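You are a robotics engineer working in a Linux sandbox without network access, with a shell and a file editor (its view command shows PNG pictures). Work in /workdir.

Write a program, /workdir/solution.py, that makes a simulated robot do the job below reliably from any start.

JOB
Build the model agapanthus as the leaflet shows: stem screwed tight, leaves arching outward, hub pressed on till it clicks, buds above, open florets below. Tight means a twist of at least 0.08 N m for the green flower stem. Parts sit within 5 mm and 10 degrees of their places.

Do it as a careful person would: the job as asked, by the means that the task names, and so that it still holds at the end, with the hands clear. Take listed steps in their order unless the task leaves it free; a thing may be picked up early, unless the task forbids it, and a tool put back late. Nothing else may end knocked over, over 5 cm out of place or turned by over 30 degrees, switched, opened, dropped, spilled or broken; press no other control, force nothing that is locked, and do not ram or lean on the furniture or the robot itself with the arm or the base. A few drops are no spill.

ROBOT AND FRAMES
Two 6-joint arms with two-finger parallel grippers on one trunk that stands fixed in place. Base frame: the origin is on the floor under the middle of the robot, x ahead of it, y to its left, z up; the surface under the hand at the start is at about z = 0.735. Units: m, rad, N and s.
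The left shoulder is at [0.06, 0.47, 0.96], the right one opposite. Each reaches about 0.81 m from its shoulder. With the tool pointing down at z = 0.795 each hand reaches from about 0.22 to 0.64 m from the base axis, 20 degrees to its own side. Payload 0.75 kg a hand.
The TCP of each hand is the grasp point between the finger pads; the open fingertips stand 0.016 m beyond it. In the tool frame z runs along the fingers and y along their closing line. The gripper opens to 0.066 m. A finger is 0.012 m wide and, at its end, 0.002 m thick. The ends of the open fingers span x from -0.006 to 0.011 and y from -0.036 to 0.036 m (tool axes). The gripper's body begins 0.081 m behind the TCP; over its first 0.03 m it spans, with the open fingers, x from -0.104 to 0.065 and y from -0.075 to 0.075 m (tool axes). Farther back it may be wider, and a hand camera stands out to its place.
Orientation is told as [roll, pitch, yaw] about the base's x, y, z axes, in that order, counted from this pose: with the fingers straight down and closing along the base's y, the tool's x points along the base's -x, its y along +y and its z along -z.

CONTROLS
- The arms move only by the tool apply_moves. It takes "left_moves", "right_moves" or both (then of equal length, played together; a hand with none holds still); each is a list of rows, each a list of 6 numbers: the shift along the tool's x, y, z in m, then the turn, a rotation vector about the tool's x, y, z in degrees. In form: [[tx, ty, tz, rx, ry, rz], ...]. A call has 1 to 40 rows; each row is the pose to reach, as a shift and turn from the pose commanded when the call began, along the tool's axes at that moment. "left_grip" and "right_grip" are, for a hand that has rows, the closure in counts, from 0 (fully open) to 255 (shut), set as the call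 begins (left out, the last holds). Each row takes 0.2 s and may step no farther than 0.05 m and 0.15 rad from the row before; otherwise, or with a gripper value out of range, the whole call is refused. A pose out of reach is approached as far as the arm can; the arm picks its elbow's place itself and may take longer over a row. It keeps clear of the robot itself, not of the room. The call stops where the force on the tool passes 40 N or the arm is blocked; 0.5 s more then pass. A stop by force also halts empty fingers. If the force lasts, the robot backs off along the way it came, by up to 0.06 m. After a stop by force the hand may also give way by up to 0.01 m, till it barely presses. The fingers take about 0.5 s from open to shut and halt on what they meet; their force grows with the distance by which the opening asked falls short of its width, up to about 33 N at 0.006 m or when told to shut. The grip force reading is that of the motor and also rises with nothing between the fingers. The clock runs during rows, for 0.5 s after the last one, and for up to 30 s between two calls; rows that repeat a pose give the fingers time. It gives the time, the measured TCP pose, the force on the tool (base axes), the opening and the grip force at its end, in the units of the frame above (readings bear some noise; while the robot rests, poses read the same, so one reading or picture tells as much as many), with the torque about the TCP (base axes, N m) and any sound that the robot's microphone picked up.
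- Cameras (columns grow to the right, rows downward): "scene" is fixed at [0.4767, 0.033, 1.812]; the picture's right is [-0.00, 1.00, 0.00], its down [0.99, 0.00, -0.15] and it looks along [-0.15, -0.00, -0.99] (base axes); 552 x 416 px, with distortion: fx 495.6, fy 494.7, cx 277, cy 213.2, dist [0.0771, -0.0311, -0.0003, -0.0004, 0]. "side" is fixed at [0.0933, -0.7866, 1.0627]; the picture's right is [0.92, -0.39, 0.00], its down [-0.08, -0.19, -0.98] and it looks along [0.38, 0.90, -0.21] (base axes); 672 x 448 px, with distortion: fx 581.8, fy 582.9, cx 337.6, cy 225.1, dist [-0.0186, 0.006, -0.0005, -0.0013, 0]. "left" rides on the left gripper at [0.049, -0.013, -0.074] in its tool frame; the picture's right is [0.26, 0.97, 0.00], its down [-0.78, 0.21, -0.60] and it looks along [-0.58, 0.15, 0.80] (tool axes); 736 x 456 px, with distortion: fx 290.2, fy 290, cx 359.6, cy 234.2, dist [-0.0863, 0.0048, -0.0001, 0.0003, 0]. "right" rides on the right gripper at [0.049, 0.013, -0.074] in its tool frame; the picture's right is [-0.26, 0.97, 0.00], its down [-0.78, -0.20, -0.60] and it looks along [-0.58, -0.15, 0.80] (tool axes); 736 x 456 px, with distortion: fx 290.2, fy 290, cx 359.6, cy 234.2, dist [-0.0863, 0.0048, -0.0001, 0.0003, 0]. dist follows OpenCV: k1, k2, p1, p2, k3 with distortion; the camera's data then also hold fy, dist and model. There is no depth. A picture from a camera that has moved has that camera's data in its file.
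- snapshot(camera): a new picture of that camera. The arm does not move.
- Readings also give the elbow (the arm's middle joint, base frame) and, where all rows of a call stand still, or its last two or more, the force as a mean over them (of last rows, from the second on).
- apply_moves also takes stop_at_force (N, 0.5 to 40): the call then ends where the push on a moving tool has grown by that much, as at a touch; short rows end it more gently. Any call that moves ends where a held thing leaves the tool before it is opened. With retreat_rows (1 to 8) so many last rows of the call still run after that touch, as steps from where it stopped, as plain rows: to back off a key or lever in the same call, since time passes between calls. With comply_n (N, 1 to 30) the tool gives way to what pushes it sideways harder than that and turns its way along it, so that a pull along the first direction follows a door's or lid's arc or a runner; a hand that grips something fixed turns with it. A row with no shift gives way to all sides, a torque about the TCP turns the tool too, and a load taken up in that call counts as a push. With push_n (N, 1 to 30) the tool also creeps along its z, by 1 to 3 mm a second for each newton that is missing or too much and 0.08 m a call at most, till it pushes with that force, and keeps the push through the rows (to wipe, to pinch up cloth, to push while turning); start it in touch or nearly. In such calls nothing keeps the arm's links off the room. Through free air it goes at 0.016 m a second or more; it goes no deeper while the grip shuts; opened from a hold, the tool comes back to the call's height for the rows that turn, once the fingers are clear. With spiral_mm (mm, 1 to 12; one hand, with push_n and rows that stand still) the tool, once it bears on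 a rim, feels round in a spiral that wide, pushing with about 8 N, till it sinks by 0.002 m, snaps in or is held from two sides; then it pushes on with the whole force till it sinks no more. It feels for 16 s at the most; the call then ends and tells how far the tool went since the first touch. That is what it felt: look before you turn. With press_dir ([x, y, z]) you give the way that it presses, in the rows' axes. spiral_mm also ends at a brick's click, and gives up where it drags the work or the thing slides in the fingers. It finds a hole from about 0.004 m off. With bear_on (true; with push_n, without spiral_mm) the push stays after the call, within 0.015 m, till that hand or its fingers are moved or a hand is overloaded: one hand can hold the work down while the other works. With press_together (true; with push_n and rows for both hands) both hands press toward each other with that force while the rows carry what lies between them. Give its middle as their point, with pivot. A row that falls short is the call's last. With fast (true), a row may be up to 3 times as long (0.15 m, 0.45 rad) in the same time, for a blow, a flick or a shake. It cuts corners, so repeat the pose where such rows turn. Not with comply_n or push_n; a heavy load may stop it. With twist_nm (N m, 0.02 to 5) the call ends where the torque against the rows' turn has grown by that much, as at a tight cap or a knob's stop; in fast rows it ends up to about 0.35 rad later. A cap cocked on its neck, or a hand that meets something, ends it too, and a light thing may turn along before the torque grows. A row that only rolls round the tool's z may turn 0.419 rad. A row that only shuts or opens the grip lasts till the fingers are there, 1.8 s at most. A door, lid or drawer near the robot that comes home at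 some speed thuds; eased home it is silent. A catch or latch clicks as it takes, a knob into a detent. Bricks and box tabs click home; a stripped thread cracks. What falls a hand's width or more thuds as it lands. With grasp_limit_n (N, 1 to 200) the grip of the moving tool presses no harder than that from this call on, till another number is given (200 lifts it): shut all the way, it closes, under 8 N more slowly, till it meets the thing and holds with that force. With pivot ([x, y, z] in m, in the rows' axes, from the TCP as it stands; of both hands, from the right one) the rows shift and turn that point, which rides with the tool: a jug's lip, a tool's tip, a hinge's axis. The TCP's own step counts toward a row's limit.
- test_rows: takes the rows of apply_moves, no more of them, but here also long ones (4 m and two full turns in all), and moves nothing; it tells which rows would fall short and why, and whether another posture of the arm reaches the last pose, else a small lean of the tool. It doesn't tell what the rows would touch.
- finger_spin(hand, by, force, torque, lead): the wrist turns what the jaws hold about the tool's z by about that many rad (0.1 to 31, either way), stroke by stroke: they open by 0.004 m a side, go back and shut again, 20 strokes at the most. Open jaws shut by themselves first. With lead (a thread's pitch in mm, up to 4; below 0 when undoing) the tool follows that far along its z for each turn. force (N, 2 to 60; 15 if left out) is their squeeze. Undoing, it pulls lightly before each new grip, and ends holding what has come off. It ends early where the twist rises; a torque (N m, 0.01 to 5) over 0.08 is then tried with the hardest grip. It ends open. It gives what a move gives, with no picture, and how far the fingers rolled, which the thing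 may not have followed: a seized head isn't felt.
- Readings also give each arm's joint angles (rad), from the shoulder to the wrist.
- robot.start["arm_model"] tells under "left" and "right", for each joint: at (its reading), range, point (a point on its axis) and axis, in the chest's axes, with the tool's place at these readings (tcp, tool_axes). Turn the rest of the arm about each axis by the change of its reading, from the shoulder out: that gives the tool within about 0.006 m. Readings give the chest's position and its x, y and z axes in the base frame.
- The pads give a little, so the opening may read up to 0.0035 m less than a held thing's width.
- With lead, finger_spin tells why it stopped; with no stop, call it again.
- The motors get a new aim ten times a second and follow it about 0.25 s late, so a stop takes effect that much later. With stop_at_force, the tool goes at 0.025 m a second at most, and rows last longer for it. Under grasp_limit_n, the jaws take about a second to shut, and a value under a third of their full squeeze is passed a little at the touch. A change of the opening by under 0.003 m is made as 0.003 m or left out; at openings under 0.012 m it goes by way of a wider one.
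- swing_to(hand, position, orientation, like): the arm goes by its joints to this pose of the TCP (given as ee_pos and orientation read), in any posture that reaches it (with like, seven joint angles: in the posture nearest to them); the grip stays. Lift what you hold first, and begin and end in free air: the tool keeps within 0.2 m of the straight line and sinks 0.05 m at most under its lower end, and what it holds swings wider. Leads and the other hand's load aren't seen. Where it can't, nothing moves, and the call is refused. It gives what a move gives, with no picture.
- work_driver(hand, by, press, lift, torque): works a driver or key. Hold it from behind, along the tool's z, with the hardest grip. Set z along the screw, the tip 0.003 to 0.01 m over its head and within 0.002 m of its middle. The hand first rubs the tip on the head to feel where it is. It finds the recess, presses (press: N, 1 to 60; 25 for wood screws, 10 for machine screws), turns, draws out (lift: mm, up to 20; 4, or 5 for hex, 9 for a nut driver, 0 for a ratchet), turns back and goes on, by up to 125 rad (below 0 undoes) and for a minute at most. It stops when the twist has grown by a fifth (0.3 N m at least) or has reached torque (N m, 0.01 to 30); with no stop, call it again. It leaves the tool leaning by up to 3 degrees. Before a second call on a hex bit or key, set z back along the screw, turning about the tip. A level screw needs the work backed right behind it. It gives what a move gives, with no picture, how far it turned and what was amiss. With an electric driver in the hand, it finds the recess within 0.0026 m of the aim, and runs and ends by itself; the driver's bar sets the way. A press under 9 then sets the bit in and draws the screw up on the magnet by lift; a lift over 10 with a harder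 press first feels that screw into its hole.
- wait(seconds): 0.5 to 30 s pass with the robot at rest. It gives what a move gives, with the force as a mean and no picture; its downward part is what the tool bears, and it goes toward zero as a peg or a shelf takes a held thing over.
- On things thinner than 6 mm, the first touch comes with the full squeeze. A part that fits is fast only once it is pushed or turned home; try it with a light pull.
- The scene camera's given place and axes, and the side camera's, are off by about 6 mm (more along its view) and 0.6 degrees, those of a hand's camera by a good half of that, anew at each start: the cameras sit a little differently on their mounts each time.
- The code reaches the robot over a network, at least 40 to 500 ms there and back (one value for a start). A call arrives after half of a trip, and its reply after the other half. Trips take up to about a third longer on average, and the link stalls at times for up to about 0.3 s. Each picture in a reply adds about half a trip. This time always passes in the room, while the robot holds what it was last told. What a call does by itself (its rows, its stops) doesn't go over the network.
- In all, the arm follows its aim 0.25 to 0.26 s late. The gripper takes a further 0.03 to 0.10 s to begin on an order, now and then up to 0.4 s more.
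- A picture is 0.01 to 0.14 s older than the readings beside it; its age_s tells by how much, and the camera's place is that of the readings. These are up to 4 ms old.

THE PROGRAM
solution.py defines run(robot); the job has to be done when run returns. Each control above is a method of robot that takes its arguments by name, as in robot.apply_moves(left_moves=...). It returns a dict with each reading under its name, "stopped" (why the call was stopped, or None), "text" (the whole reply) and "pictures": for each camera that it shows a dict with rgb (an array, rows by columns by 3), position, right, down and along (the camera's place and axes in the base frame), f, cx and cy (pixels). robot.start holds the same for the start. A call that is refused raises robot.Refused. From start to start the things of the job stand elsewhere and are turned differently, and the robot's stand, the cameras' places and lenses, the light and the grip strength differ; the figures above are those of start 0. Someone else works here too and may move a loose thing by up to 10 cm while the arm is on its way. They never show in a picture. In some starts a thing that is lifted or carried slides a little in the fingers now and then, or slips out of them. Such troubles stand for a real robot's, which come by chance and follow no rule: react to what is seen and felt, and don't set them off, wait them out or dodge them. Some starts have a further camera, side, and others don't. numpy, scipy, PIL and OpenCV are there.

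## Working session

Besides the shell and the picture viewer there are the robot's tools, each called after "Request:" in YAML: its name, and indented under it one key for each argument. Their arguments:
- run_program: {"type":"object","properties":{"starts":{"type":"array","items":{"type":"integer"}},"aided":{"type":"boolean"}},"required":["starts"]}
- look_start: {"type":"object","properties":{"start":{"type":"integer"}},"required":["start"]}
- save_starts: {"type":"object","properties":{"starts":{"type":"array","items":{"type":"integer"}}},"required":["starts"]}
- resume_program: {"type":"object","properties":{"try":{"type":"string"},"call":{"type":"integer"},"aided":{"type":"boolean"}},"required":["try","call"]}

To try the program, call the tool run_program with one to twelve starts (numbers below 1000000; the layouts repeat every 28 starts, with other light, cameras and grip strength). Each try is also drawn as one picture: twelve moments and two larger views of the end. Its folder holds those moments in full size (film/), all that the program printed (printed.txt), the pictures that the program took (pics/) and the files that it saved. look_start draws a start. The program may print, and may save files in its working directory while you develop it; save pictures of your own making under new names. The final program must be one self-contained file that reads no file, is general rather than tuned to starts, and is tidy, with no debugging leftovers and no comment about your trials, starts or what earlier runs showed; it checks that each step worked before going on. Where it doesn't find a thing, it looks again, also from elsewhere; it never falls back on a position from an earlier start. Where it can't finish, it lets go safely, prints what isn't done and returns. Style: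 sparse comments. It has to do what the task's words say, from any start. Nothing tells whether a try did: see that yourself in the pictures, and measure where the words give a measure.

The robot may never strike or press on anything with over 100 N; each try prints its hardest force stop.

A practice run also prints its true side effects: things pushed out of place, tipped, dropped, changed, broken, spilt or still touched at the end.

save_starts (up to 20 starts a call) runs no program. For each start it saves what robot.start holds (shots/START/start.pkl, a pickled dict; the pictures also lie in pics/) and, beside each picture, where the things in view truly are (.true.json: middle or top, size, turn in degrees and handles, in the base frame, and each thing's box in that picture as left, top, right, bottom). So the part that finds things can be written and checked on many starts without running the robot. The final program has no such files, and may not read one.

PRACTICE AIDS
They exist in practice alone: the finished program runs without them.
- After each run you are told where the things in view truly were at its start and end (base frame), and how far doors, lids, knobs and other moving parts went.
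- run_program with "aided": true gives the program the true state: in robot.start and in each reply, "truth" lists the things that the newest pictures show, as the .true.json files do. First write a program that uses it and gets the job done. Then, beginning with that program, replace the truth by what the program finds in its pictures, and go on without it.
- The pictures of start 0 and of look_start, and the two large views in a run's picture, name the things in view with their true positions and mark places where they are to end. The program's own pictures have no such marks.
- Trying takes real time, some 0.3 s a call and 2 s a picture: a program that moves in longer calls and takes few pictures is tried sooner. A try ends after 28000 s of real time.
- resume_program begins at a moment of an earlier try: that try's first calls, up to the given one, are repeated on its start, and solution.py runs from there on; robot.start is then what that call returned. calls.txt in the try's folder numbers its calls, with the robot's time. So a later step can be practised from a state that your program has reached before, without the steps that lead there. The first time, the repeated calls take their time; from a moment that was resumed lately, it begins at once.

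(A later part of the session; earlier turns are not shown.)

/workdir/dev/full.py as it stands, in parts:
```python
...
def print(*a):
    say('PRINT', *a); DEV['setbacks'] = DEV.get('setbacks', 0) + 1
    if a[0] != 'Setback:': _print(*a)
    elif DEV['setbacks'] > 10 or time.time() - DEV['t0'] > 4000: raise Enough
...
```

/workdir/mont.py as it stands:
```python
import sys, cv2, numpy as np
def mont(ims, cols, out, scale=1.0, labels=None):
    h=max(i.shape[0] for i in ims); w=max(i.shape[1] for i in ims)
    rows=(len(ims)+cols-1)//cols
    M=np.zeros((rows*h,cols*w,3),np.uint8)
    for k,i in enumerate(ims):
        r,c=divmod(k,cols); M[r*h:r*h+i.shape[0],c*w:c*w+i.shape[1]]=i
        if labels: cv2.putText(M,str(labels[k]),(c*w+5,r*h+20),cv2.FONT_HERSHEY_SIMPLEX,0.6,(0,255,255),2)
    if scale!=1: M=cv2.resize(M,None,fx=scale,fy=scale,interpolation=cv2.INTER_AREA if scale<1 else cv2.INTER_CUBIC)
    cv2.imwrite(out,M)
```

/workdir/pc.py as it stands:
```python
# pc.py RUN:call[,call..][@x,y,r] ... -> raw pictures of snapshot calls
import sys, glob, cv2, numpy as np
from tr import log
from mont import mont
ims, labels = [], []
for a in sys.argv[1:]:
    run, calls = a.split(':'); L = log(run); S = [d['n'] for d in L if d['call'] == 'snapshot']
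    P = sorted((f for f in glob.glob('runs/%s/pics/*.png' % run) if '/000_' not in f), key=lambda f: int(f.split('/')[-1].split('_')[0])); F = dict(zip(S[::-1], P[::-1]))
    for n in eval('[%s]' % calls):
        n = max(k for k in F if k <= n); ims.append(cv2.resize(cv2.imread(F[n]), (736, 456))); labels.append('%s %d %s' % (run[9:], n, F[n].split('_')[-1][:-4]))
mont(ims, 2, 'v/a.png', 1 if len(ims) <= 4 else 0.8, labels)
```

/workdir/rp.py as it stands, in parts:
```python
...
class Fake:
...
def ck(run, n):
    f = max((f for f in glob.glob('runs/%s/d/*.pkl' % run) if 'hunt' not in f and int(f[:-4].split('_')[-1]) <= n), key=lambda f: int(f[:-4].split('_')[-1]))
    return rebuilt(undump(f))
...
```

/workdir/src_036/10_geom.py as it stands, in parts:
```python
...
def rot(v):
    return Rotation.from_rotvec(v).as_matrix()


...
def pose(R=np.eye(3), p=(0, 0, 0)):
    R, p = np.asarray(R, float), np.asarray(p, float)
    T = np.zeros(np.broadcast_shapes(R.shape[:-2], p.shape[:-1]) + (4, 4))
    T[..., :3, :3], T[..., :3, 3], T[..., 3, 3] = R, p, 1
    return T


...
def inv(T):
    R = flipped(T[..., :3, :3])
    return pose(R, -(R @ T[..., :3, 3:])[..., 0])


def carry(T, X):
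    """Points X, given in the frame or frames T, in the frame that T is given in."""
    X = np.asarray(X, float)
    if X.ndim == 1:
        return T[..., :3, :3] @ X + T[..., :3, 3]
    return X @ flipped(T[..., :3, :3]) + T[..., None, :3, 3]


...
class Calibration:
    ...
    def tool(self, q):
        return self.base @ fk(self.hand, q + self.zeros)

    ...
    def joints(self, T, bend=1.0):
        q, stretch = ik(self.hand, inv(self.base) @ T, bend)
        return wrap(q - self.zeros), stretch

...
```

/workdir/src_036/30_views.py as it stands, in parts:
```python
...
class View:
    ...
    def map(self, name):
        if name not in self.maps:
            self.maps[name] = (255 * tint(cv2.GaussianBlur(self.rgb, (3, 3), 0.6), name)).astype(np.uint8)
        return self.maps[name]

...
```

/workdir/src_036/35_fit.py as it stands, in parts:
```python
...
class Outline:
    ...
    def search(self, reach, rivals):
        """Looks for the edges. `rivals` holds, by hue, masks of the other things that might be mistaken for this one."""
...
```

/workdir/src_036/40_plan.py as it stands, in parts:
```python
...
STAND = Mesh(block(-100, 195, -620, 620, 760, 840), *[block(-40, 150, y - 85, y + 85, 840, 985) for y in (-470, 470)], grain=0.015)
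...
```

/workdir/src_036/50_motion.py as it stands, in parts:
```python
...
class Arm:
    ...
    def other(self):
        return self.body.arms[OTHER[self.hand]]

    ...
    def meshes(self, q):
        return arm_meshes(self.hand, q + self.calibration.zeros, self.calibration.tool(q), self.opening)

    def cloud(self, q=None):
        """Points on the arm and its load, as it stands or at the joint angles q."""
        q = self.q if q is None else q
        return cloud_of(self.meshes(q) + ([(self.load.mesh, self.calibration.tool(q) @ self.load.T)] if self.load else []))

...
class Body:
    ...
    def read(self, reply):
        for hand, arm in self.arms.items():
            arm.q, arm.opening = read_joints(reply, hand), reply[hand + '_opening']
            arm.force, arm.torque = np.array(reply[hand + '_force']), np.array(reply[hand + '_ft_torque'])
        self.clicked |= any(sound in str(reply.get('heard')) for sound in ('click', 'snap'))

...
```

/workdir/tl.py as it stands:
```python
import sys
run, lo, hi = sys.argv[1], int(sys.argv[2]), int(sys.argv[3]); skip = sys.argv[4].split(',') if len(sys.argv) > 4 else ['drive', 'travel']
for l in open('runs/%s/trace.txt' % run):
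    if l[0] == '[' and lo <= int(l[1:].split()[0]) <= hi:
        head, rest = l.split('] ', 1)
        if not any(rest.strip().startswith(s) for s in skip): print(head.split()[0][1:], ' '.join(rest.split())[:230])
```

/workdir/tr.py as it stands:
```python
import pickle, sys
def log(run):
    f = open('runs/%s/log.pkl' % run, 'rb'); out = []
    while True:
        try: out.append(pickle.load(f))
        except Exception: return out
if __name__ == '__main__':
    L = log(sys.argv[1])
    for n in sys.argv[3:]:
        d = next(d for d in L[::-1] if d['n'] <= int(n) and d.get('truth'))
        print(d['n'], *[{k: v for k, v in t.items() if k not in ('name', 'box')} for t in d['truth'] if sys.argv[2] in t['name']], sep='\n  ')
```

View /workdir/v/a.png

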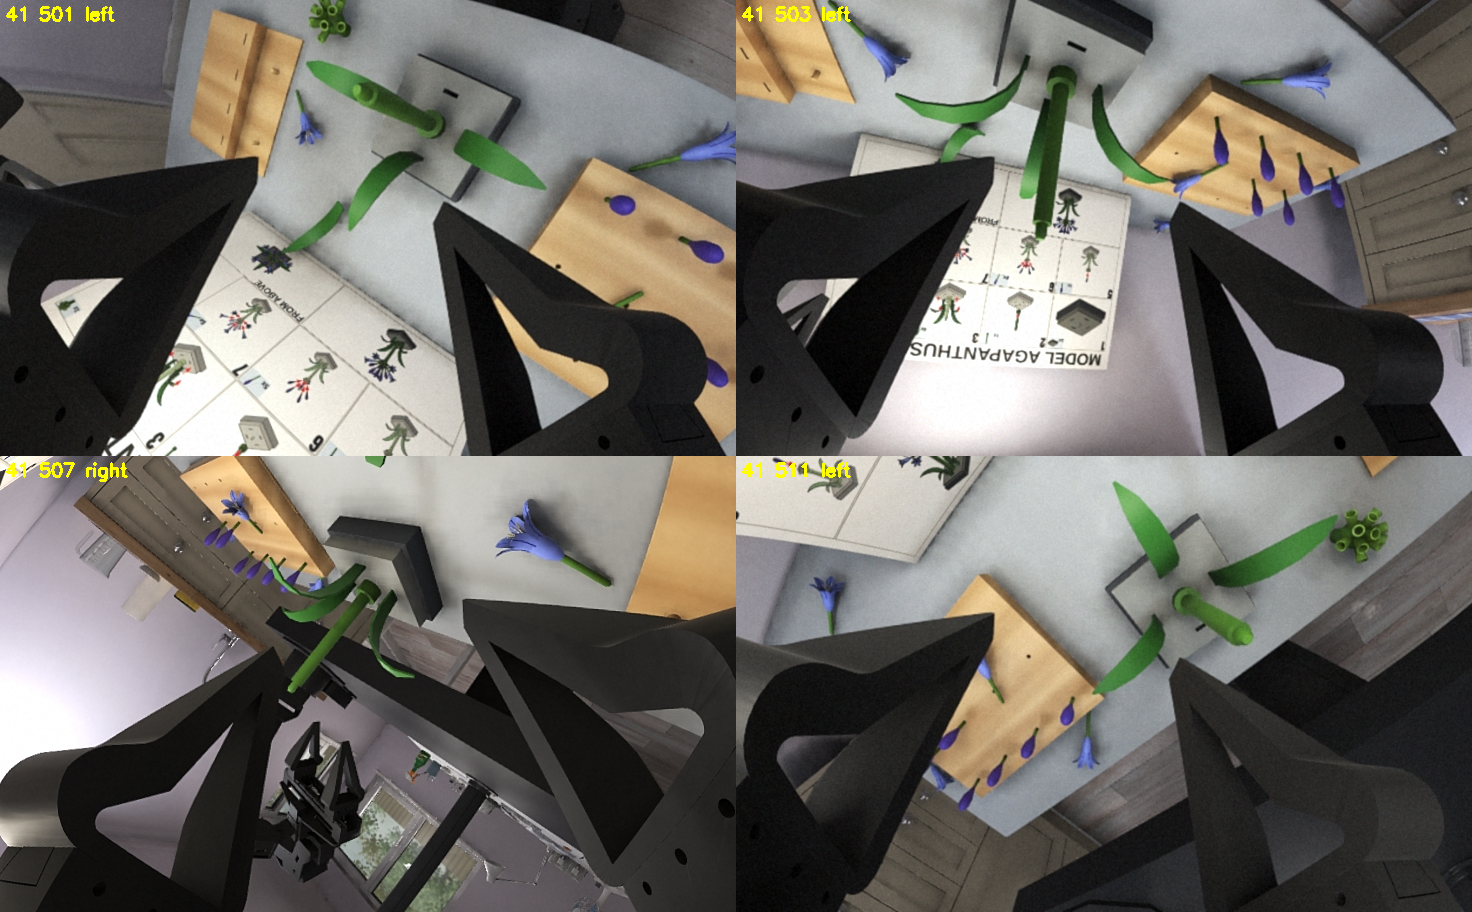

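```bash
cd /workdir
python pc.py 036_start41:502,504,507,511; python tl.py 036_start41 476 532 | cut -c1-150; python tl.py 036_start38 885 975 | cut -c1-170
```

```text
476 POINT leaf2_476
476 SHOVE leaf [504.5 24.6 747.2] z[ 0.86 -0.44 -0.27] yaw -29
477 grip right 0.0
479 grip right 0.0
480 measure [0.9] leaf [504.5 24.7 747.5] z[ 0.86 -0.44 -0.26] yaw -28
483 measure [0.91] leaf [504.6 24.8 747.8] z[ 0.86 -0.44 -0.26] yaw -28
486 grip right 0.0
487 FORGET leaf [504.6 24.8 747.8] z[ 0.86 -0.44 -0.26] yaw -28
487 PRINT Setback: no leaf could be brought to its seat
487 POINT recover_487
492 CLOSEUPS [ 0.553 -0. 0.765] ['leaf']
499 confirm True 0.79 floret [ 411.3 -118.3 736.1] z[0.62 0.74 0.24] yaw 138
499 confirm True 0.94 leaf [511.4 21.5 763. ] z[ 0.75 -0.39 -0.53] yaw -28
499 ADD leaf [511.4 21.5 763. ] z[ 0.75 -0.39 -0.53] yaw -28
507 measure [0.97] plinth [387.8 90. 734.8] z[-0.01 0. 1. ] yaw 86
507 CLOSEUPS [0.387 0.09 0.833] []
507 confirm True 0.97 stem [387.6 89.9 775.3] z[-0. 0. 1.] yaw 86
507 HOLDS True stem [ 0.1 -0. 0.2]
507 CLOSEUPS [0.391 0.138 0.812] []
507 confirm True 0.97 leaf [389.9 121.6 759.6] z[0. 0.06 1. ] yaw 86
507 HOLDS True leaf [ 0.3 -0. 3.6]
507 CLOSEUPS [0.384 0.042 0.812] []
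507 confirm True 0.93 leaf [385.4 58.4 759.6] z[-0.01 -0.06 1. ] yaw -94
507 HOLDS True leaf [0.4 0. 3.5]
507 CLOSEUPS [0.435 0.086 0.812] []
507 confirm True 0.97 leaf [419.2 87.7 759.8] z[ 0.06 -0.01 1. ] yaw -4
507 HOLDS True leaf [0.5 0. 3.9]
507 POINT leaf2_507
507 SHOVE leaf [511.4 21.5 763. ] z[ 0.75 -0.39 -0.53] yaw -28
507 PRINT Setback: no leaf could be brought to its seat
507 POINT recover_507
508 POINT leaf2_508
508 SHOVE leaf [511.4 21.5 763. ] z[ 0.75 -0.39 -0.53] yaw -28
508 PRINT Setback: no leaf could be brought to its seat
514 measure [0.97] plinth [387.8 89.9 734.8] z[-0.01 0. 1. ] yaw 86
514 CLOSEUPS [0.387 0.09 0.833] []
514 confirm True 0.98 stem [387.5 89.8 775.2] z[-0. 0. 1.] yaw 86
514 HOLDS True stem [ 0.2 -0.1 0.2]
514 CLOSEUPS [0.391 0.138 0.812] []
514 confirm True 0.97 leaf [389.8 121.5 759.6] z[0. 0.06 1. ] yaw 86
514 HOLDS True leaf [0.4 0. 3.8]
514 CLOSEUPS [0.384 0.042 0.812] []
514 confirm True 0.95 leaf [385.3 58.4 759.7] z[-0. -0.06 1. ] yaw -94
514 HOLDS True leaf [0.4 0.1 3.7]
514 CLOSEUPS [0.435 0.086 0.812] []
514 confirm True 0.96 leaf [419.2 87.7 759.6] z[ 0.06 -0.01 1. ] yaw -4
514 HOLDS True leaf [ 0.4 -0.1 3.7]
514 POINT leaf2_514
514 SHOVE leaf [511.4 21.5 763. ] z[ 0.75 -0.39 -0.53] yaw -28
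514 PRINT Setback: no leaf could be brought to its seat
514 POINT recover_514
515 POINT leaf2_515
515 SHOVE leaf [511.4 21.5 763. ] z[ 0.75 -0.39 -0.53] yaw -28
515 PRINT Setback: no leaf could be brought to its seat
515 POINT recover_515
516 POINT leaf2_516
516 SHOVE leaf [511.4 21.5 763. ] z[ 0.75 -0.39 -0.53] yaw -28
516 PRINT Setback: no leaf could be brought to its seat
516 POINT recover_516
517 POINT leaf2_517
517 SHOVE leaf [511.4 21.5 763. ] z[ 0.75 -0.39 -0.53] yaw -28
517 PRINT Setback: no leaf could be brought to its seat
517 POINT recover_517
518 POINT leaf2_518
518 SHOVE leaf [511.4 21.5 763. ] z[ 0.75 -0.39 -0.53] yaw -28
519 grip right 0.0
521 grip right 0.0
522 measure [0.78] leaf [512.1 21.5 763. ] z[ 0.75 -0.39 -0.54] yaw -28
525 measure [0.79] leaf [512.2 21.7 763.1] z[ 0.75 -0.39 -0.54] yaw -27
531 grip right 0.0
532 FORGET leaf [512.2 21.7 763.1] z[ 0.75 -0.39 -0.54] yaw -27
532 PRINT Setback: no leaf could be brought to its seat
885 measure [0.84] floret [202.8 203.9 733.9] z[0.7 0.68 0.23] yaw -95
890 measure [0.9] floret [205.1 203.3 736. ] z[0.69 0.7 0.21] yaw -92
895 measure [0.93] floret [205.6 203.5 736.4] z[0.69 0.69 0.21] yaw -92
896 apply_moves {'stopped': 'stopped in row 7 (left hand): the force on the tool passed its limit at 42 N (the readings are from after the stop); the commanded pose is no
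897 apply_moves {'stops so far': '1, the hardest at 42 N'}
897 PRINT Setback: the left arm stopped: stopped in row 7 (left hand): the force on the tool passed its limit at 42 N (the readings are from after the stop); the commande
897 POINT recover_897
898 wait {'stops so far': '1, the hardest at 42 N'}
898 POINT floret13_898
898 TAKE floret [205.6 203.5 736.4] z[0.69 0.69 0.21] yaw -92 left 18 0.2
899 apply_moves {'stops so far': '1, the hardest at 42 N'}
900 swing_to {'stops so far': '1, the hardest at 42 N'}
901 apply_moves {'stops so far': '1, the hardest at 42 N'}
902 apply_moves {'stops so far': '1, the hardest at 42 N'}
903 measure [0.74] floret [205.6 203.2 736.3] z[0.7 0.69 0.21] yaw -92
904 apply_moves {'stops so far': '1, the hardest at 42 N'}
905 apply_moves {'stops so far': '1, the hardest at 42 N'}
906 measure [0.86] floret [205.8 203.3 736.2] z[0.7 0.68 0.21] yaw -93
907 apply_moves {'stops so far': '1, the hardest at 42 N'}
908 apply_moves {'stops so far': '1, the hardest at 42 N'}
909 apply_moves {'stops so far': '1, the hardest at 42 N'}
910 apply_moves {'stops so far': '1, the hardest at 42 N'}
911 measure [0.59] floret [204.5 203.8 735.5] z[0.7 0.68 0.21] yaw -93
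912 apply_moves {'stops so far': '1, the hardest at 42 N'}
913 apply_moves {'stops so far': '1, the hardest at 42 N'}
914 apply_moves {'stops so far': '1, the hardest at 42 N'}
915 apply_moves {'stops so far': '1, the hardest at 42 N'}
916 apply_moves {'stops so far': '1, the hardest at 42 N'}
916 grip left 0.0187
916 PRINT Setback: the fingers missed the floret
916 POINT recover_916
917 wait {'stops so far': '1, the hardest at 42 N'}
918 apply_moves {'stops so far': '1, the hardest at 42 N'}
919 apply_moves {'stops so far': '1, the hardest at 42 N'}
919 POINT floret13_919
919 TAKE floret [204.5 203.8 735.5] z[0.7 0.68 0.21] yaw -93 left 18 0.3
920 apply_moves {'stops so far': '1, the hardest at 42 N'}
921 apply_moves {'stops so far': '1, the hardest at 42 N'}
922 measure [0.17] floret [205.3 207.1 735.3] z[0.7 0.7 0.18] yaw -87
922 measure [0.43] floret [196.2 224. 734.3] z[0.72 0.55 0.43] yaw -115
923 apply_moves {'stops so far': '1, the hardest at 42 N'}
924 apply_moves {'stops so far': '1, the hardest at 42 N'}
925 apply_moves {'stops so far': '1, the hardest at 42 N'}
926 apply_moves {'stops so far': '1, the hardest at 42 N'}
927 measure [0.65] floret [189.2 225.5 730.8] z[0.88 0.37 0.3 ] yaw -110
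928 apply_moves {'stops so far': '1, the hardest at 42 N'}
929 apply_moves {'stops so far': '1, the hardest at 42 N'}
930 apply_moves {'stops so far': '1, the hardest at 42 N'}
931 apply_moves {'stops so far': '1, the hardest at 42 N'}
932 measure [0.65] floret [187.4 225.8 731.5] z[0.89 0.35 0.28] yaw -108
933 apply_moves {'stopped': 'stopped in row 14 (left hand): the force on the tool passed its limit at 41 N (the readings are from after the stop); the commanded pose is n
934 apply_moves {'stops so far': '2, the hardest at 42 N'}
934 PRINT Setback: the left arm stopped: stopped in row 14 (left hand): the force on the tool passed its limit at 41 N (the readings are from after the stop); the command
934 POINT recover_934
935 wait {'stops so far': '2, the hardest at 42 N'}
935 POINT floret13_935
935 TAKE floret [187.4 225.8 731.5] z[0.89 0.35 0.28] yaw -108 left 18 0.3
936 apply_moves {'stops so far': '2, the hardest at 42 N'}
937 swing_to {'stops so far': '2, the hardest at 42 N'}
938 apply_moves {'stops so far': '2, the hardest at 42 N'}
939 apply_moves {'stops so far': '2, the hardest at 42 N'}
940 measure [0.16] floret [189.2 226.6 731.5] z[0.9 0.35 0.27] yaw -107
940 measure [0.12] floret [189.8 236.3 732.1] z[0.9 0.34 0.25] yaw -105
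940 PRINT Setback: the floret is not where it should be
940 POINT recover_940
941 wait {'stops so far': '2, the hardest at 42 N'}
942 apply_moves {'stops so far': '2, the hardest at 42 N'}
944 CLOSEUPS [0.23 0.243 0.765] []
945 apply_moves {'stops so far': '2, the hardest at 42 N'}
947 apply_moves {'stops so far': '2, the hardest at 42 N'}
949 apply_moves {'stops so far': '2, the hardest at 42 N'}
950 confirm True 0.84 floret [183.9 249.6 729.8] z[ 0.94 -0.14 0.3 ] yaw -128
951 apply_moves {'stops so far': '2, the hardest at 42 N'}
953 apply_moves {'stops so far': '2, the hardest at 42 N'}
955 apply_moves {'stops so far': '2, the hardest at 42 N'}
957 apply_moves {'stops so far': '2, the hardest at 42 N'}
958 measure [0.95] plinth [346.6 -61.7 734.8] z[-0. 0. 1.] yaw -1
958 CLOSEUPS [ 0.347 -0.061 0.833] []
958 confirm True 0.93 stem [346.7 -61.6 774.6] z[0. 0.02 1. ] yaw -1
958 HOLDS True stem [ 0.1 -0.7 1. ]
958 CLOSEUPS [ 0.395 -0.062 0.811] []
958 confirm True 0.96 leaf [378.4 -62.4 759.6] z[0.07 0.01 1. ] yaw -1
958 HOLDS True leaf [ 0.3 -0.1 3.9]
958 CLOSEUPS [ 0.348 -0.013 0.811] []
958 confirm True 0.96 leaf [347.2 -30.1 759.5] z[-0. 0.07 1. ] yaw 89
958 HOLDS True leaf [ 0.5 -0.1 3.9]
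958 CLOSEUPS [ 0.299 -0.064 0.812] []
958 confirm True 0.97 leaf [315. -60.6 759.7] z[-0.06 -0.07 1. ] yaw 179
958 HOLDS True leaf [0.5 0.2 5.6]
958 CLOSEUPS [ 0.346 -0.11 0.812] []
958 confirm True 0.96 leaf [345.8 -93.3 759.6] z[ 0. -0.06 1. ] yaw -91
958 HOLDS True leaf [ 0.3 -0.1 3.7]
958 CLOSEUPS [ 0.347 -0.059 0.94 ] []
958 confirm True 0.81 hub [346.8 -60.1 909.2] z[ 0. -0.01 1. ] yaw -129
958 HOLDS True hub [1. 0.7 2.7]
958 CLOSEUPS [ 0.352 -0.062 1.005] []
958 confirm True 0.91 bud [346.3 -60.8 950.2] z[0.08 0.07 0.99] yaw -129
958 HOLDS True bud [ 0.8 -0.1 6.2]
958 CLOSEUPS [ 0.348 -0.1 0.993] []
958 confirm True 0.84 bud [346.6 -67.1 948.8] z[-0.05 -0.63 0.78] yaw -94
958 HOLDS True bud [0.7 0.2 6.6]
958 CLOSEUPS [ 0.384 -0.073 0.993] []
958 confirm True 0.84 bud [353.4 -62.8 948.5] z[ 0.57 -0.23 0.79] yaw -21
958 HOLDS True bud [0.5 0. 5.8]
958 CLOSEUPS [ 0.369 -0.028 0.993] []
958 confirm True 0.82 bud [351.3 -55.4 948.6] z[0.37 0.48 0.79] yaw 51
958 HOLDS True bud [ 0.8 -0.2 5.9]
958 CLOSEUPS [ 0.326 -0.026 0.992] []
958 confirm True 0.88 bud [343.5 -54.9 948.6] z[-0.39 0.45 0.8 ] yaw 123
958 HOLDS True bud [ 0.9 -0.2 6.9]
958 CLOSEUPS [ 0.308 -0.071 0.992] []
958 confirm True 0.78 bud [340.5 -62.4 948.6] z[-0.58 -0.12 0.8 ] yaw -166
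958 HOLDS True bud [ 0.7 -0. 5.2]
958 CLOSEUPS [ 0.401 -0.049 0.962] []
958 confirm False 0.49 floret [358.3 -57.2 943.7] z[0.9 0.21 0.37] yaw 16
958 CLOSEUPS [ 0.402 -0.047 0.961] []
959 apply_moves {'stops so far': '2, the hardest at 42 N'}
961 apply_moves {'stops so far': '2, the hardest at 42 N'}
963 apply_moves {'stops so far': '2, the hardest at 42 N'}
964 confirm True 0.89 floret [358.2 -57.6 943.6] z[0.91 0.17 0.39] yaw 16
964 HOLDS True floret [ 0.7 -0.2 5.9]
964 POINT floret13_964
964 TAKE floret [183.9 249.6 729.8] z[ 0.94 -0.14 0.3 ] yaw -128 left 18 0.5
965 apply_moves {'stops so far': '2, the hardest at 42 N'}
966 measure [0.76] floret [182.7 249.4 729.8] z[ 0.95 -0.13 0.3 ] yaw -128
967 apply_moves {'stops so far': '2, the hardest at 42 N'}
968 apply_moves {'stops so far': '2, the hardest at 42 N'}
969 apply_moves {'stops so far': '2, the hardest at 42 N'}
970 measure [0.87] floret [182.3 249.9 729.3] z[ 0.94 -0.13 0.3 ] yaw -128
971 apply_moves {'stopped': 'stopped in row 5 (left hand): the force on the tool passed its limit at 41 N (the readings are from after the stop); the commanded pose is no
972 apply_moves {'stops so far': '3, the hardest at 42 N'}
972 PRINT Setback: the left arm stopped: stopped in row 5 (left hand): the force on the tool passed its limit at 41 N (the readings are from after the stop); the commande
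972 POINT recover_972
973 wait {'stops so far': '3, the hardest at 42 N'}
973 POINT floret13_973
973 TAKE floret [646.9 345.4 735.3] z[-0.96 0.16 0.24] yaw 78 left 26 0.5
974 apply_moves {'stops so far': '3, the hardest at 42 N'}
975 swing_to {'stops so far': '3, the hardest at 42 N'}
```

```bash
cd /workdir && cp v/a.png v/b.png; sed -i "s/else \['drive', 'travel'\]/else ['drive', 'travel', \"apply_moves {'stops\", 'HOLDS True', 'CLOSEUPS']/" tl.py; cat hit.py; python hit.py 036_start38 left 896 933 971; python pc.py 036_start38:890,895,911,970; python tl.py 036_start38 975 1266 | grep -v "confirm True\|sight\|measure" | cut -c1-150 | head -70
```

```text
# hit.py RUN hand calls : nearest things per arm part
from rp import *
run,hand=sys.argv[1:3]; F=Fake(run)
for n in map(int,sys.argv[3:]):
    b=ck(run,n); b.body.read(F.L[n]); a=b.arms[hand]; print(n,'q',a.q,'f',a.force,a.torque,'\n',a.tool[:3].round(3))
    C={t.kind.name+str(i):cKDTree(carry(t.T,t.mesh.skin)) for i,t in enumerate(b.place.things) if not t.holder}; C['stand']=cKDTree(STAND.skin); C['other']=cKDTree(a.other.cloud())
    for name,(m,T) in zip('f+ f- palm upper fore wrist'.split(),a.meshes(a.q)):
        X=carry(T,m.skin); D={k:c.query(X)[0] for k,c in C.items()}; print(' ',name,[(k,round(D[k].min()*1e3),(carry(inv(a.tool),X[D[k].argmin()])*1e3).round().tolist()) for k in sorted(D,key=lambda k:D[k].min())[:2]])
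896 q [0.51   0.4177 2.2644 0.7725 0.7962 0.564 ] f [-0.5  2.1  7.7] [ 0.15 -0.07  0.03] 
 [[-0.581 -0.719 -0.381  0.256]
 [-0.602  0.695 -0.393  0.25 ]
 [ 0.547  0.001 -0.837  0.773]]
  f+ [('floret18', 1, [-5.0, 15.0, 9.0]), ('bench0', 25, [-2.0, 9.0, 16.0])]
  f- [('floret18', 1, [-5.0, -10.0, 9.0]), ('bud board1', 24, [-14.0, -25.0, -14.0])]
  palm [('stand', 23, [29.0, 78.0, -76.0]), ('bud board1', 32, [-114.0, -25.0, -96.0])]
  upper [('stand', 4, [129.0, 301.0, -167.0]), ('bench0', 221, [31.0, 285.0, -157.0])]
  fore [('stand', 124, [99.0, 64.0, -254.0]), ('bud board1', 148, [-33.0, 21.0, -182.0])]
  wrist [('stand', 92, [27.0, 26.0, -127.0]), ('bud board1', 105, [-27.0, 24.0, -127.0])]
933 q [0.6607 0.4635 2.0857 0.4405 0.9421 0.7145] f [0.4 0.9 8.2] [0.05 0.01 0.03] 
 [[-0.775 -0.438 -0.455  0.254]
 [-0.43   0.894 -0.128  0.236]
 [ 0.463  0.096 -0.881  0.776]]
  f+ [('floret18', 4, [-7.0, 19.0, 3.0]), ('bench0', 27, [-2.0, 10.0, 16.0])]
  f- [('floret18', 14, [-2.0, -8.0, 16.0]), ('bench0', 25, [-2.0, -11.0, 16.0])]
  palm [('stand', 44, [29.0, 79.0, -76.0]), ('bud board1', 46, [-114.0, -24.0, -96.0])]
  upper [('stand', 2, [157.0, 252.0, -125.0]), ('bench0', 219, [83.0, 309.0, -88.0])]
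  fore [('stand', 145, [14.0, -9.0, -155.0]), ('bud board1', 157, [-31.0, 17.0, -174.0])]
  wrist [('stand', 107, [19.0, 32.0, -128.0]), ('bud board1', 115, [-33.0, 17.0, -127.0])]
971 q [0.7161 0.4817 2.014  0.2881 1.0298 0.2651] f [ 0.7 -0.6  1.6] [-0.06 -0.01  0.01] 
 [[-0.88   0.142 -0.453  0.255]
 [ 0.149  0.989  0.021  0.24 ]
 [ 0.451 -0.049 -0.891  0.78 ]]
  f+ [('floret18', 2, [-2.0, 10.0, 16.0]), ('bench0', 30, [-2.0, 10.0, 16.0])]
  f- [('floret18', 2, [-2.0, -10.0, 16.0]), ('bench0', 31, [-2.0, -13.0, 16.0])]
  palm [('stand', 51, [63.0, -27.0, -76.0]), ('bud board1', 54, [-114.0, 25.0, -96.0])]
  upper [('stand', 2, [252.0, 147.0, -109.0]), ('bench0', 219, [241.0, 214.0, -48.0])]
  fore [('stand', 149, [4.0, -22.0, -157.0]), ('bud board1', 163, [-20.0, 26.0, -171.0])]
  wrist [('stand', 112, [25.0, -30.0, -127.0]), ('bud board1', 121, [-28.0, 25.0, -128.0])]
975 swing_to {'stops so far': '3, the hardest at 42 N'}
990 grip left 0.0113
992 PASS left 16 [0.29 0.2 0.86]
1008 grip right 0.0032
1012 PASS right 6 [0.39 0.09 0.9 ]
1022 grip left 0.0111
1026 PASS left 3 [0.29 0.08 0.93]
1040 grip right 0.0029
1044 INSERT floret right 1.9
1076 POINT floret15_1076
1076 TAKE floret [182.3 249.9 729.3] z[ 0.94 -0.13 0.3 ] yaw -128 left 19 0.9
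1092 grip left 0.0111
1094 INSERT floret left 0.5
1125 POINT floret12_1125
1125 TAKE floret [281.3 539.5 721.6] z[ 0.34 -0.86 0.38] yaw -149 left 19 1.8
1136 grip left 0.0113
1138 INSERT floret left 0.2
1165 POINT floret16_1165
1165 SHOVE floret [494.9 244.9 736.4] z[ 0.22 -0.96 0.19] yaw 32
1166 grip left 0.0
1168 grip left 0.0
1177 grip left 0.0
1178 FORGET floret [494.5 245.5 736.5] z[ 0.22 -0.95 0.22] yaw 35
1178 PRINT Setback: no floret could be brought to its seat
1178 POINT recover_1178
1179 wait {'stops so far': '3, the hardest at 42 N'}
1190 confirm False 0.09 floret [494.5 245.5 736.5] z[ 0.22 -0.95 0.22] yaw 35
1190 ADD floret [505.9 293.8 734.7] z[ 0.12 -0.97 0.21] yaw -147
1198 confirm False 0.43 bud [352.8 -64.4 949.1] z[ 0.58 -0.2 0.79] yaw -22
1204 POINT floret16_1204
1204 TAKE floret [505.9 293.8 734.7] z[ 0.12 -0.97 0.21] yaw -147 left 35 2.1
1216 grip left 0.0034
1218 INSERT floret left 1.9
1249 confirm False 0.0 floret [336.1 -56.6 943.8] z[-0.86 0.35 0.38] yaw 159
1266 PRINT The agapanthus is built.
1266 POINT end_1266
```

```bash
cd /workdir && cat > t55.py <<'E'
from rp import *
run,hand=sys.argv[1:3]; F=Fake(run)
for n in map(int,sys.argv[3:]):
    b=ck(run,n); k=n-1
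    while F.L[k]['call']=='snapshot': k-=1
    b.body.read(F.L[k]); a=b.arms[hand]; rows=np.array(F.L[n]['args'][hand+'_moves']); print(n,F.L[n]['stopped'],len(rows),rows[-1].round(4)); print(F.L[n]['text'][-300:])
    import re; m=re.search(r'row (\d+)',F.L[n]['stopped'] or ''); r=rows[int(m.group(1))-2 if m else -1]
    T=a.tool@pose(rot(np.radians(r[3:])),r[:3]); q=a.joints(T)[0]; print('from',a.tool[:3,3],'at',T[:3,3],q)
    C={t.kind.name+str(i):cKDTree(carry(t.T,t.mesh.skin)) for i,t in enumerate(b.place.things) if not t.holder}; C['stand']=cKDTree(STAND.skin); C['other']=cKDTree(a.other.cloud())
    for name,(m,M) in zip('f+ f- palm upper fore wrist'.split(),a.meshes(q)):
        X=carry(M,m.skin); D={k:c.query(X)[0] for k,c in C.items()}; print(' ',name,[(k,round(D[k].min()*1e3),(carry(inv(T),X[D[k].argmin()])*1e3).round().tolist(),(X[D[k].argmin()]*1e3).round().tolist()) for k in sorted(D,key=lambda k:D[k].min())[:2]])
E
python t55.py 036_start38 left 896 933 971 | cut -c1-250; grep -n "def hand_meshes" -B22 -A40 src/20_shapes.py src/25_parts.py | cut -d- -f3- | cut -c1-200
```

```text
896 stopped in row 7 (left hand): the force on the tool passed its limit at 42 N (the readings are from after the stop); the commanded pose is now the measured one 10 [ 0.0003 -0.0008  0.0149 -0.1346 -0.0095  0.5017]
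osition: [-0.0002, 0.0001, 0.96]
chest axes: [[1.0, 0.0, 0.0001], [0.0, 1.0, 0.0], [-0.0001, 0.0, 1.0]]
stops so far: 1, the hardest at 42 N
stopped in row 7 (left hand): the force on the tool passed its limit at 42 N (the readings are from after the stop); the commanded pose is now the measured one
from [0.2552 0.2518 0.7736] at [0.2526 0.2477 0.7681] [0.5229 0.4351 2.2654 0.7892 0.7829 0.5467]
  f+ [('floret18', 1, [-7.0, 18.0, 2.0], [243.0, 264.0, 762.0]), ('bench0', 19, [-2.0, 9.0, 16.0], [241.0, 249.0, 753.0])]
  f- [('floret18', 1, [-8.0, -12.0, 1.0], [265.0, 243.0, 763.0]), ('bench0', 19, [-2.0, -12.0, 16.0], [256.0, 235.0, 753.0])]
  palm [('stand', 17, [29.0, 78.0, -76.0], [209.0, 315.0, 848.0]), ('bud board1', 27, [-114.0, -25.0, -96.0], [374.0, 336.0, 786.0])]
  upper [('stand', 4, [131.0, 300.0, -173.0], [28.0, 448.0, 985.0]), ('bench0', 221, [32.0, 285.0, -162.0], [92.0, 492.0, 922.0])]
  fore [('stand', 123, [99.0, 63.0, -256.0], [248.0, 332.0, 1036.0]), ('bud board1', 143, [-33.0, 22.0, -182.0], [326.0, 353.0, 902.0])]
  wrist [('stand', 87, [27.0, 26.0, -127.0], [267.0, 299.0, 889.0]), ('bud board1', 100, [-27.0, 24.0, -127.0], [300.0, 330.0, 859.0])]
933 stopped in row 14 (left hand): the force on the tool passed its limit at 41 N (the readings are from after the stop); the commanded pose is now the measured one 14 [ 0.0008 -0.0052  0.0143 -0.8859  0.9757  2.2411]
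n: [-0.0002, -0.0, 0.96]
chest axes: [[1.0, 0.0, 0.0001], [0.0, 1.0, 0.0001], [-0.0001, -0.0001, 1.0]]
stops so far: 2, the hardest at 42 N
stopped in row 14 (left hand): the force on the tool passed its limit at 41 N (the readings are from after the stop); the commanded pose is now the measured one
from [0.2571 0.2398 0.7786] at [0.2527 0.2332 0.7672] [0.6708 0.4963 2.0713 0.4422 0.9332 0.6881]
  f+ [('floret18', 1, [-10.0, 12.0, -5.0], [258.0, 249.0, 768.0]), ('bench0', 19, [-2.0, 13.0, 16.0], [241.0, 244.0, 753.0])]
  f- [('floret18', 11, [-2.0, -7.0, 16.0], [250.0, 225.0, 751.0]), ('bench0', 17, [-2.0, -10.0, 16.0], [251.0, 223.0, 751.0])]
  palm [('bud board1', 37, [-114.0, -24.0, -96.0], [396.0, 269.0, 796.0]), ('stand', 40, [30.0, 79.0, -76.0], [232.0, 302.0, 855.0])]
  upper [('stand', 3, [159.0, 343.0, -124.0], [44.0, 495.0, 983.0]), ('bench0', 219, [94.0, 311.0, -92.0], [93.0, 488.0, 921.0])]
  fore [('stand', 140, [14.0, -10.0, -155.0], [317.0, 237.0, 909.0]), ('bud board1', 148, [-30.0, 18.0, -174.0], [349.0, 283.0, 908.0])]
  wrist [('stand', 102, [19.0, 32.0, -128.0], [283.0, 269.0, 891.0]), ('bud board1', 106, [-33.0, 17.0, -127.0], [330.0, 277.0, 866.0])]
971 stopped in row 5 (left hand): the force on the tool passed its limit at 41 N (the readings are from after the stop); the commanded pose is now the measured one 5 [ 0.0035  0.0015  0.0294 -0.4477  1.0294  0.1917]
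chest position: [-0.0001, 0.0001, 0.96]
chest axes: [[1.0, 0.0, 0.0], [0.0, 1.0, 0.0], [0.0, 0.0, 1.0]]
stops so far: 3, the hardest at 42 N
stopped in row 5 (left hand): the force on the tool passed its limit at 41 N (the readings are from after the stop); the commanded pose is now the measured one
from [0.2574 0.24   0.7861] at [0.2431 0.2427 0.7652] [0.7296 0.5236 2.0274 0.2996 1.0122 0.2506]
  f+ [('floret18', 1, [-9.0, 11.0, -2.0], [254.0, 252.0, 762.0]), ('bench0', 16, [-2.0, 9.0, 16.0], [239.0, 252.0, 749.0])]
  f- [('floret18', 1, [-6.0, -10.0, 5.0], [245.0, 232.0, 758.0]), ('bench0', 16, [-2.0, -9.0, 16.0], [236.0, 234.0, 750.0])]
  palm [('bud board1', 34, [-114.0, 25.0, -96.0], [391.0, 246.0, 794.0]), ('stand', 35, [63.0, -27.0, -76.0], [221.0, 223.0, 863.0])]
  upper [('stand', 2, [237.0, 186.0, -129.0], [129.0, 457.0, 985.0]), ('bench0', 219, [241.0, 212.0, -54.0], [94.0, 487.0, 920.0])]
  fore [('stand', 134, [5.0, -22.0, -157.0], [311.0, 215.0, 906.0]), ('bud board1', 145, [-20.0, 27.0, -171.0], [346.0, 259.0, 905.0])]
  wrist [('stand', 96, [26.0, -30.0, -127.0], [277.0, 212.0, 890.0]), ('bud board1', 103, [-29.0, 24.0, -128.0], [333.0, 257.0, 863.0])]
FLORET = Kind('floret', lathe([(1.4, 0), (2.25, 2.5), (2.25, 39.8)], 'green'),
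              lathe([(2.1, 37.8), (3.5, 40.8), (5.6, 46), (6.2, 53), (6.2, 60)], 'blue'),
              lathe([(7.5, 59), (11, 68), (18, 75)], 'ragged blue'), round=True, centre=(0, 0, 48))


def finger(*rings, tone=None, side=1, opening=0.0):
    return loft([(oblong(*ring) + EY * opening / 2) * [1, side, 1] for ring in rings], tone)


PAD = np.array([0.003, 0, 0.01])
TIP, KNUCKLE = np.array([-1.45, 8.5, -0.1, 1.55, 15.2]), np.array([-19.2, 17.9, 4.9, 23.3, -33])
FINGER_ROOT = ((-20, 19, 4, 24, -31), (-24, 23, 4.5, 29, -37), (-28, 27, 5, 30, -47), (-24, 24, 6, 31, -75))
FINGERS = {side: Mesh(finger(TIP + [-1, 1, -0.2, 1, 1], *FINGER_ROOT, side=side), grain=0.005) for side in (1, -1)}
PALM = Mesh(block(-36, 29, -78, 78, -100, -76), block(29, 63, -27, 27, -90, -76), block(-114, -40, -25, 25, -135, -96),
            block(-40, 22, -27, 27, -132, -100), grain=0.008)
LINKS = [Mesh(block(-a, a, -a, a, -20, 1000 * length + b), grain=0.012)
         for a, b, length in ((36, 30, UPPER_ARM), (28, 20, FOREARM), (27, -130, HAND))]
FINGER_BALLS = packed(finger(*[TIP + share * (KNUCKLE - TIP) for share in (0, 0.08, 0.18, 0.32, 0.5, 0.72, 1)],
                             *FINGER_ROOT[2:])[0])
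PALM_BALLS = np.concatenate([packed(body[0], 0.02) for body in PALM.bodies])


src/25_parts.py:126:def hand_meshes(tool, opening):
    return [(mesh, tool @ shift(side * EY * opening / 2)) for side, mesh in FINGERS.items()] + [(PALM, tool)]


def arm_meshes(hand, q, tool, opening):
    """The (mesh, pose) pairs of an arm, fingers first."""
    joints = np.array([shoulder(hand), *chain(hand, q)[1:], tool[:3, 3]])
    links = pose(frame(np.diff(joints, axis=0), [0.01, 0.02, 1]), joints[:3])
    return [*hand_meshes(tool, opening), *zip(LINKS, links)]


def cloud_of(meshes):
    return np.concatenate([carry(T, mesh.skin) for mesh, T in meshes])


def hand_balls(*openings):
    one = np.concatenate([FINGER_BALLS + [0, opening / 2, 0, 0] for opening in openings])
    return np.r_[one, one * [1, -1, 1, 1], PALM_BALLS, grid((0,), (0,), (-0.15, -0.175, -0.2), (0.037,))]


def load_balls(kind, T):
    points = kind.mesh.skin[np.unique(np.rint(kind.mesh.skin / 0.008), axis=0, return_index=True)[1]]
    return np.c_[carry(T, points), np.full(len(points), 0.002)]
```

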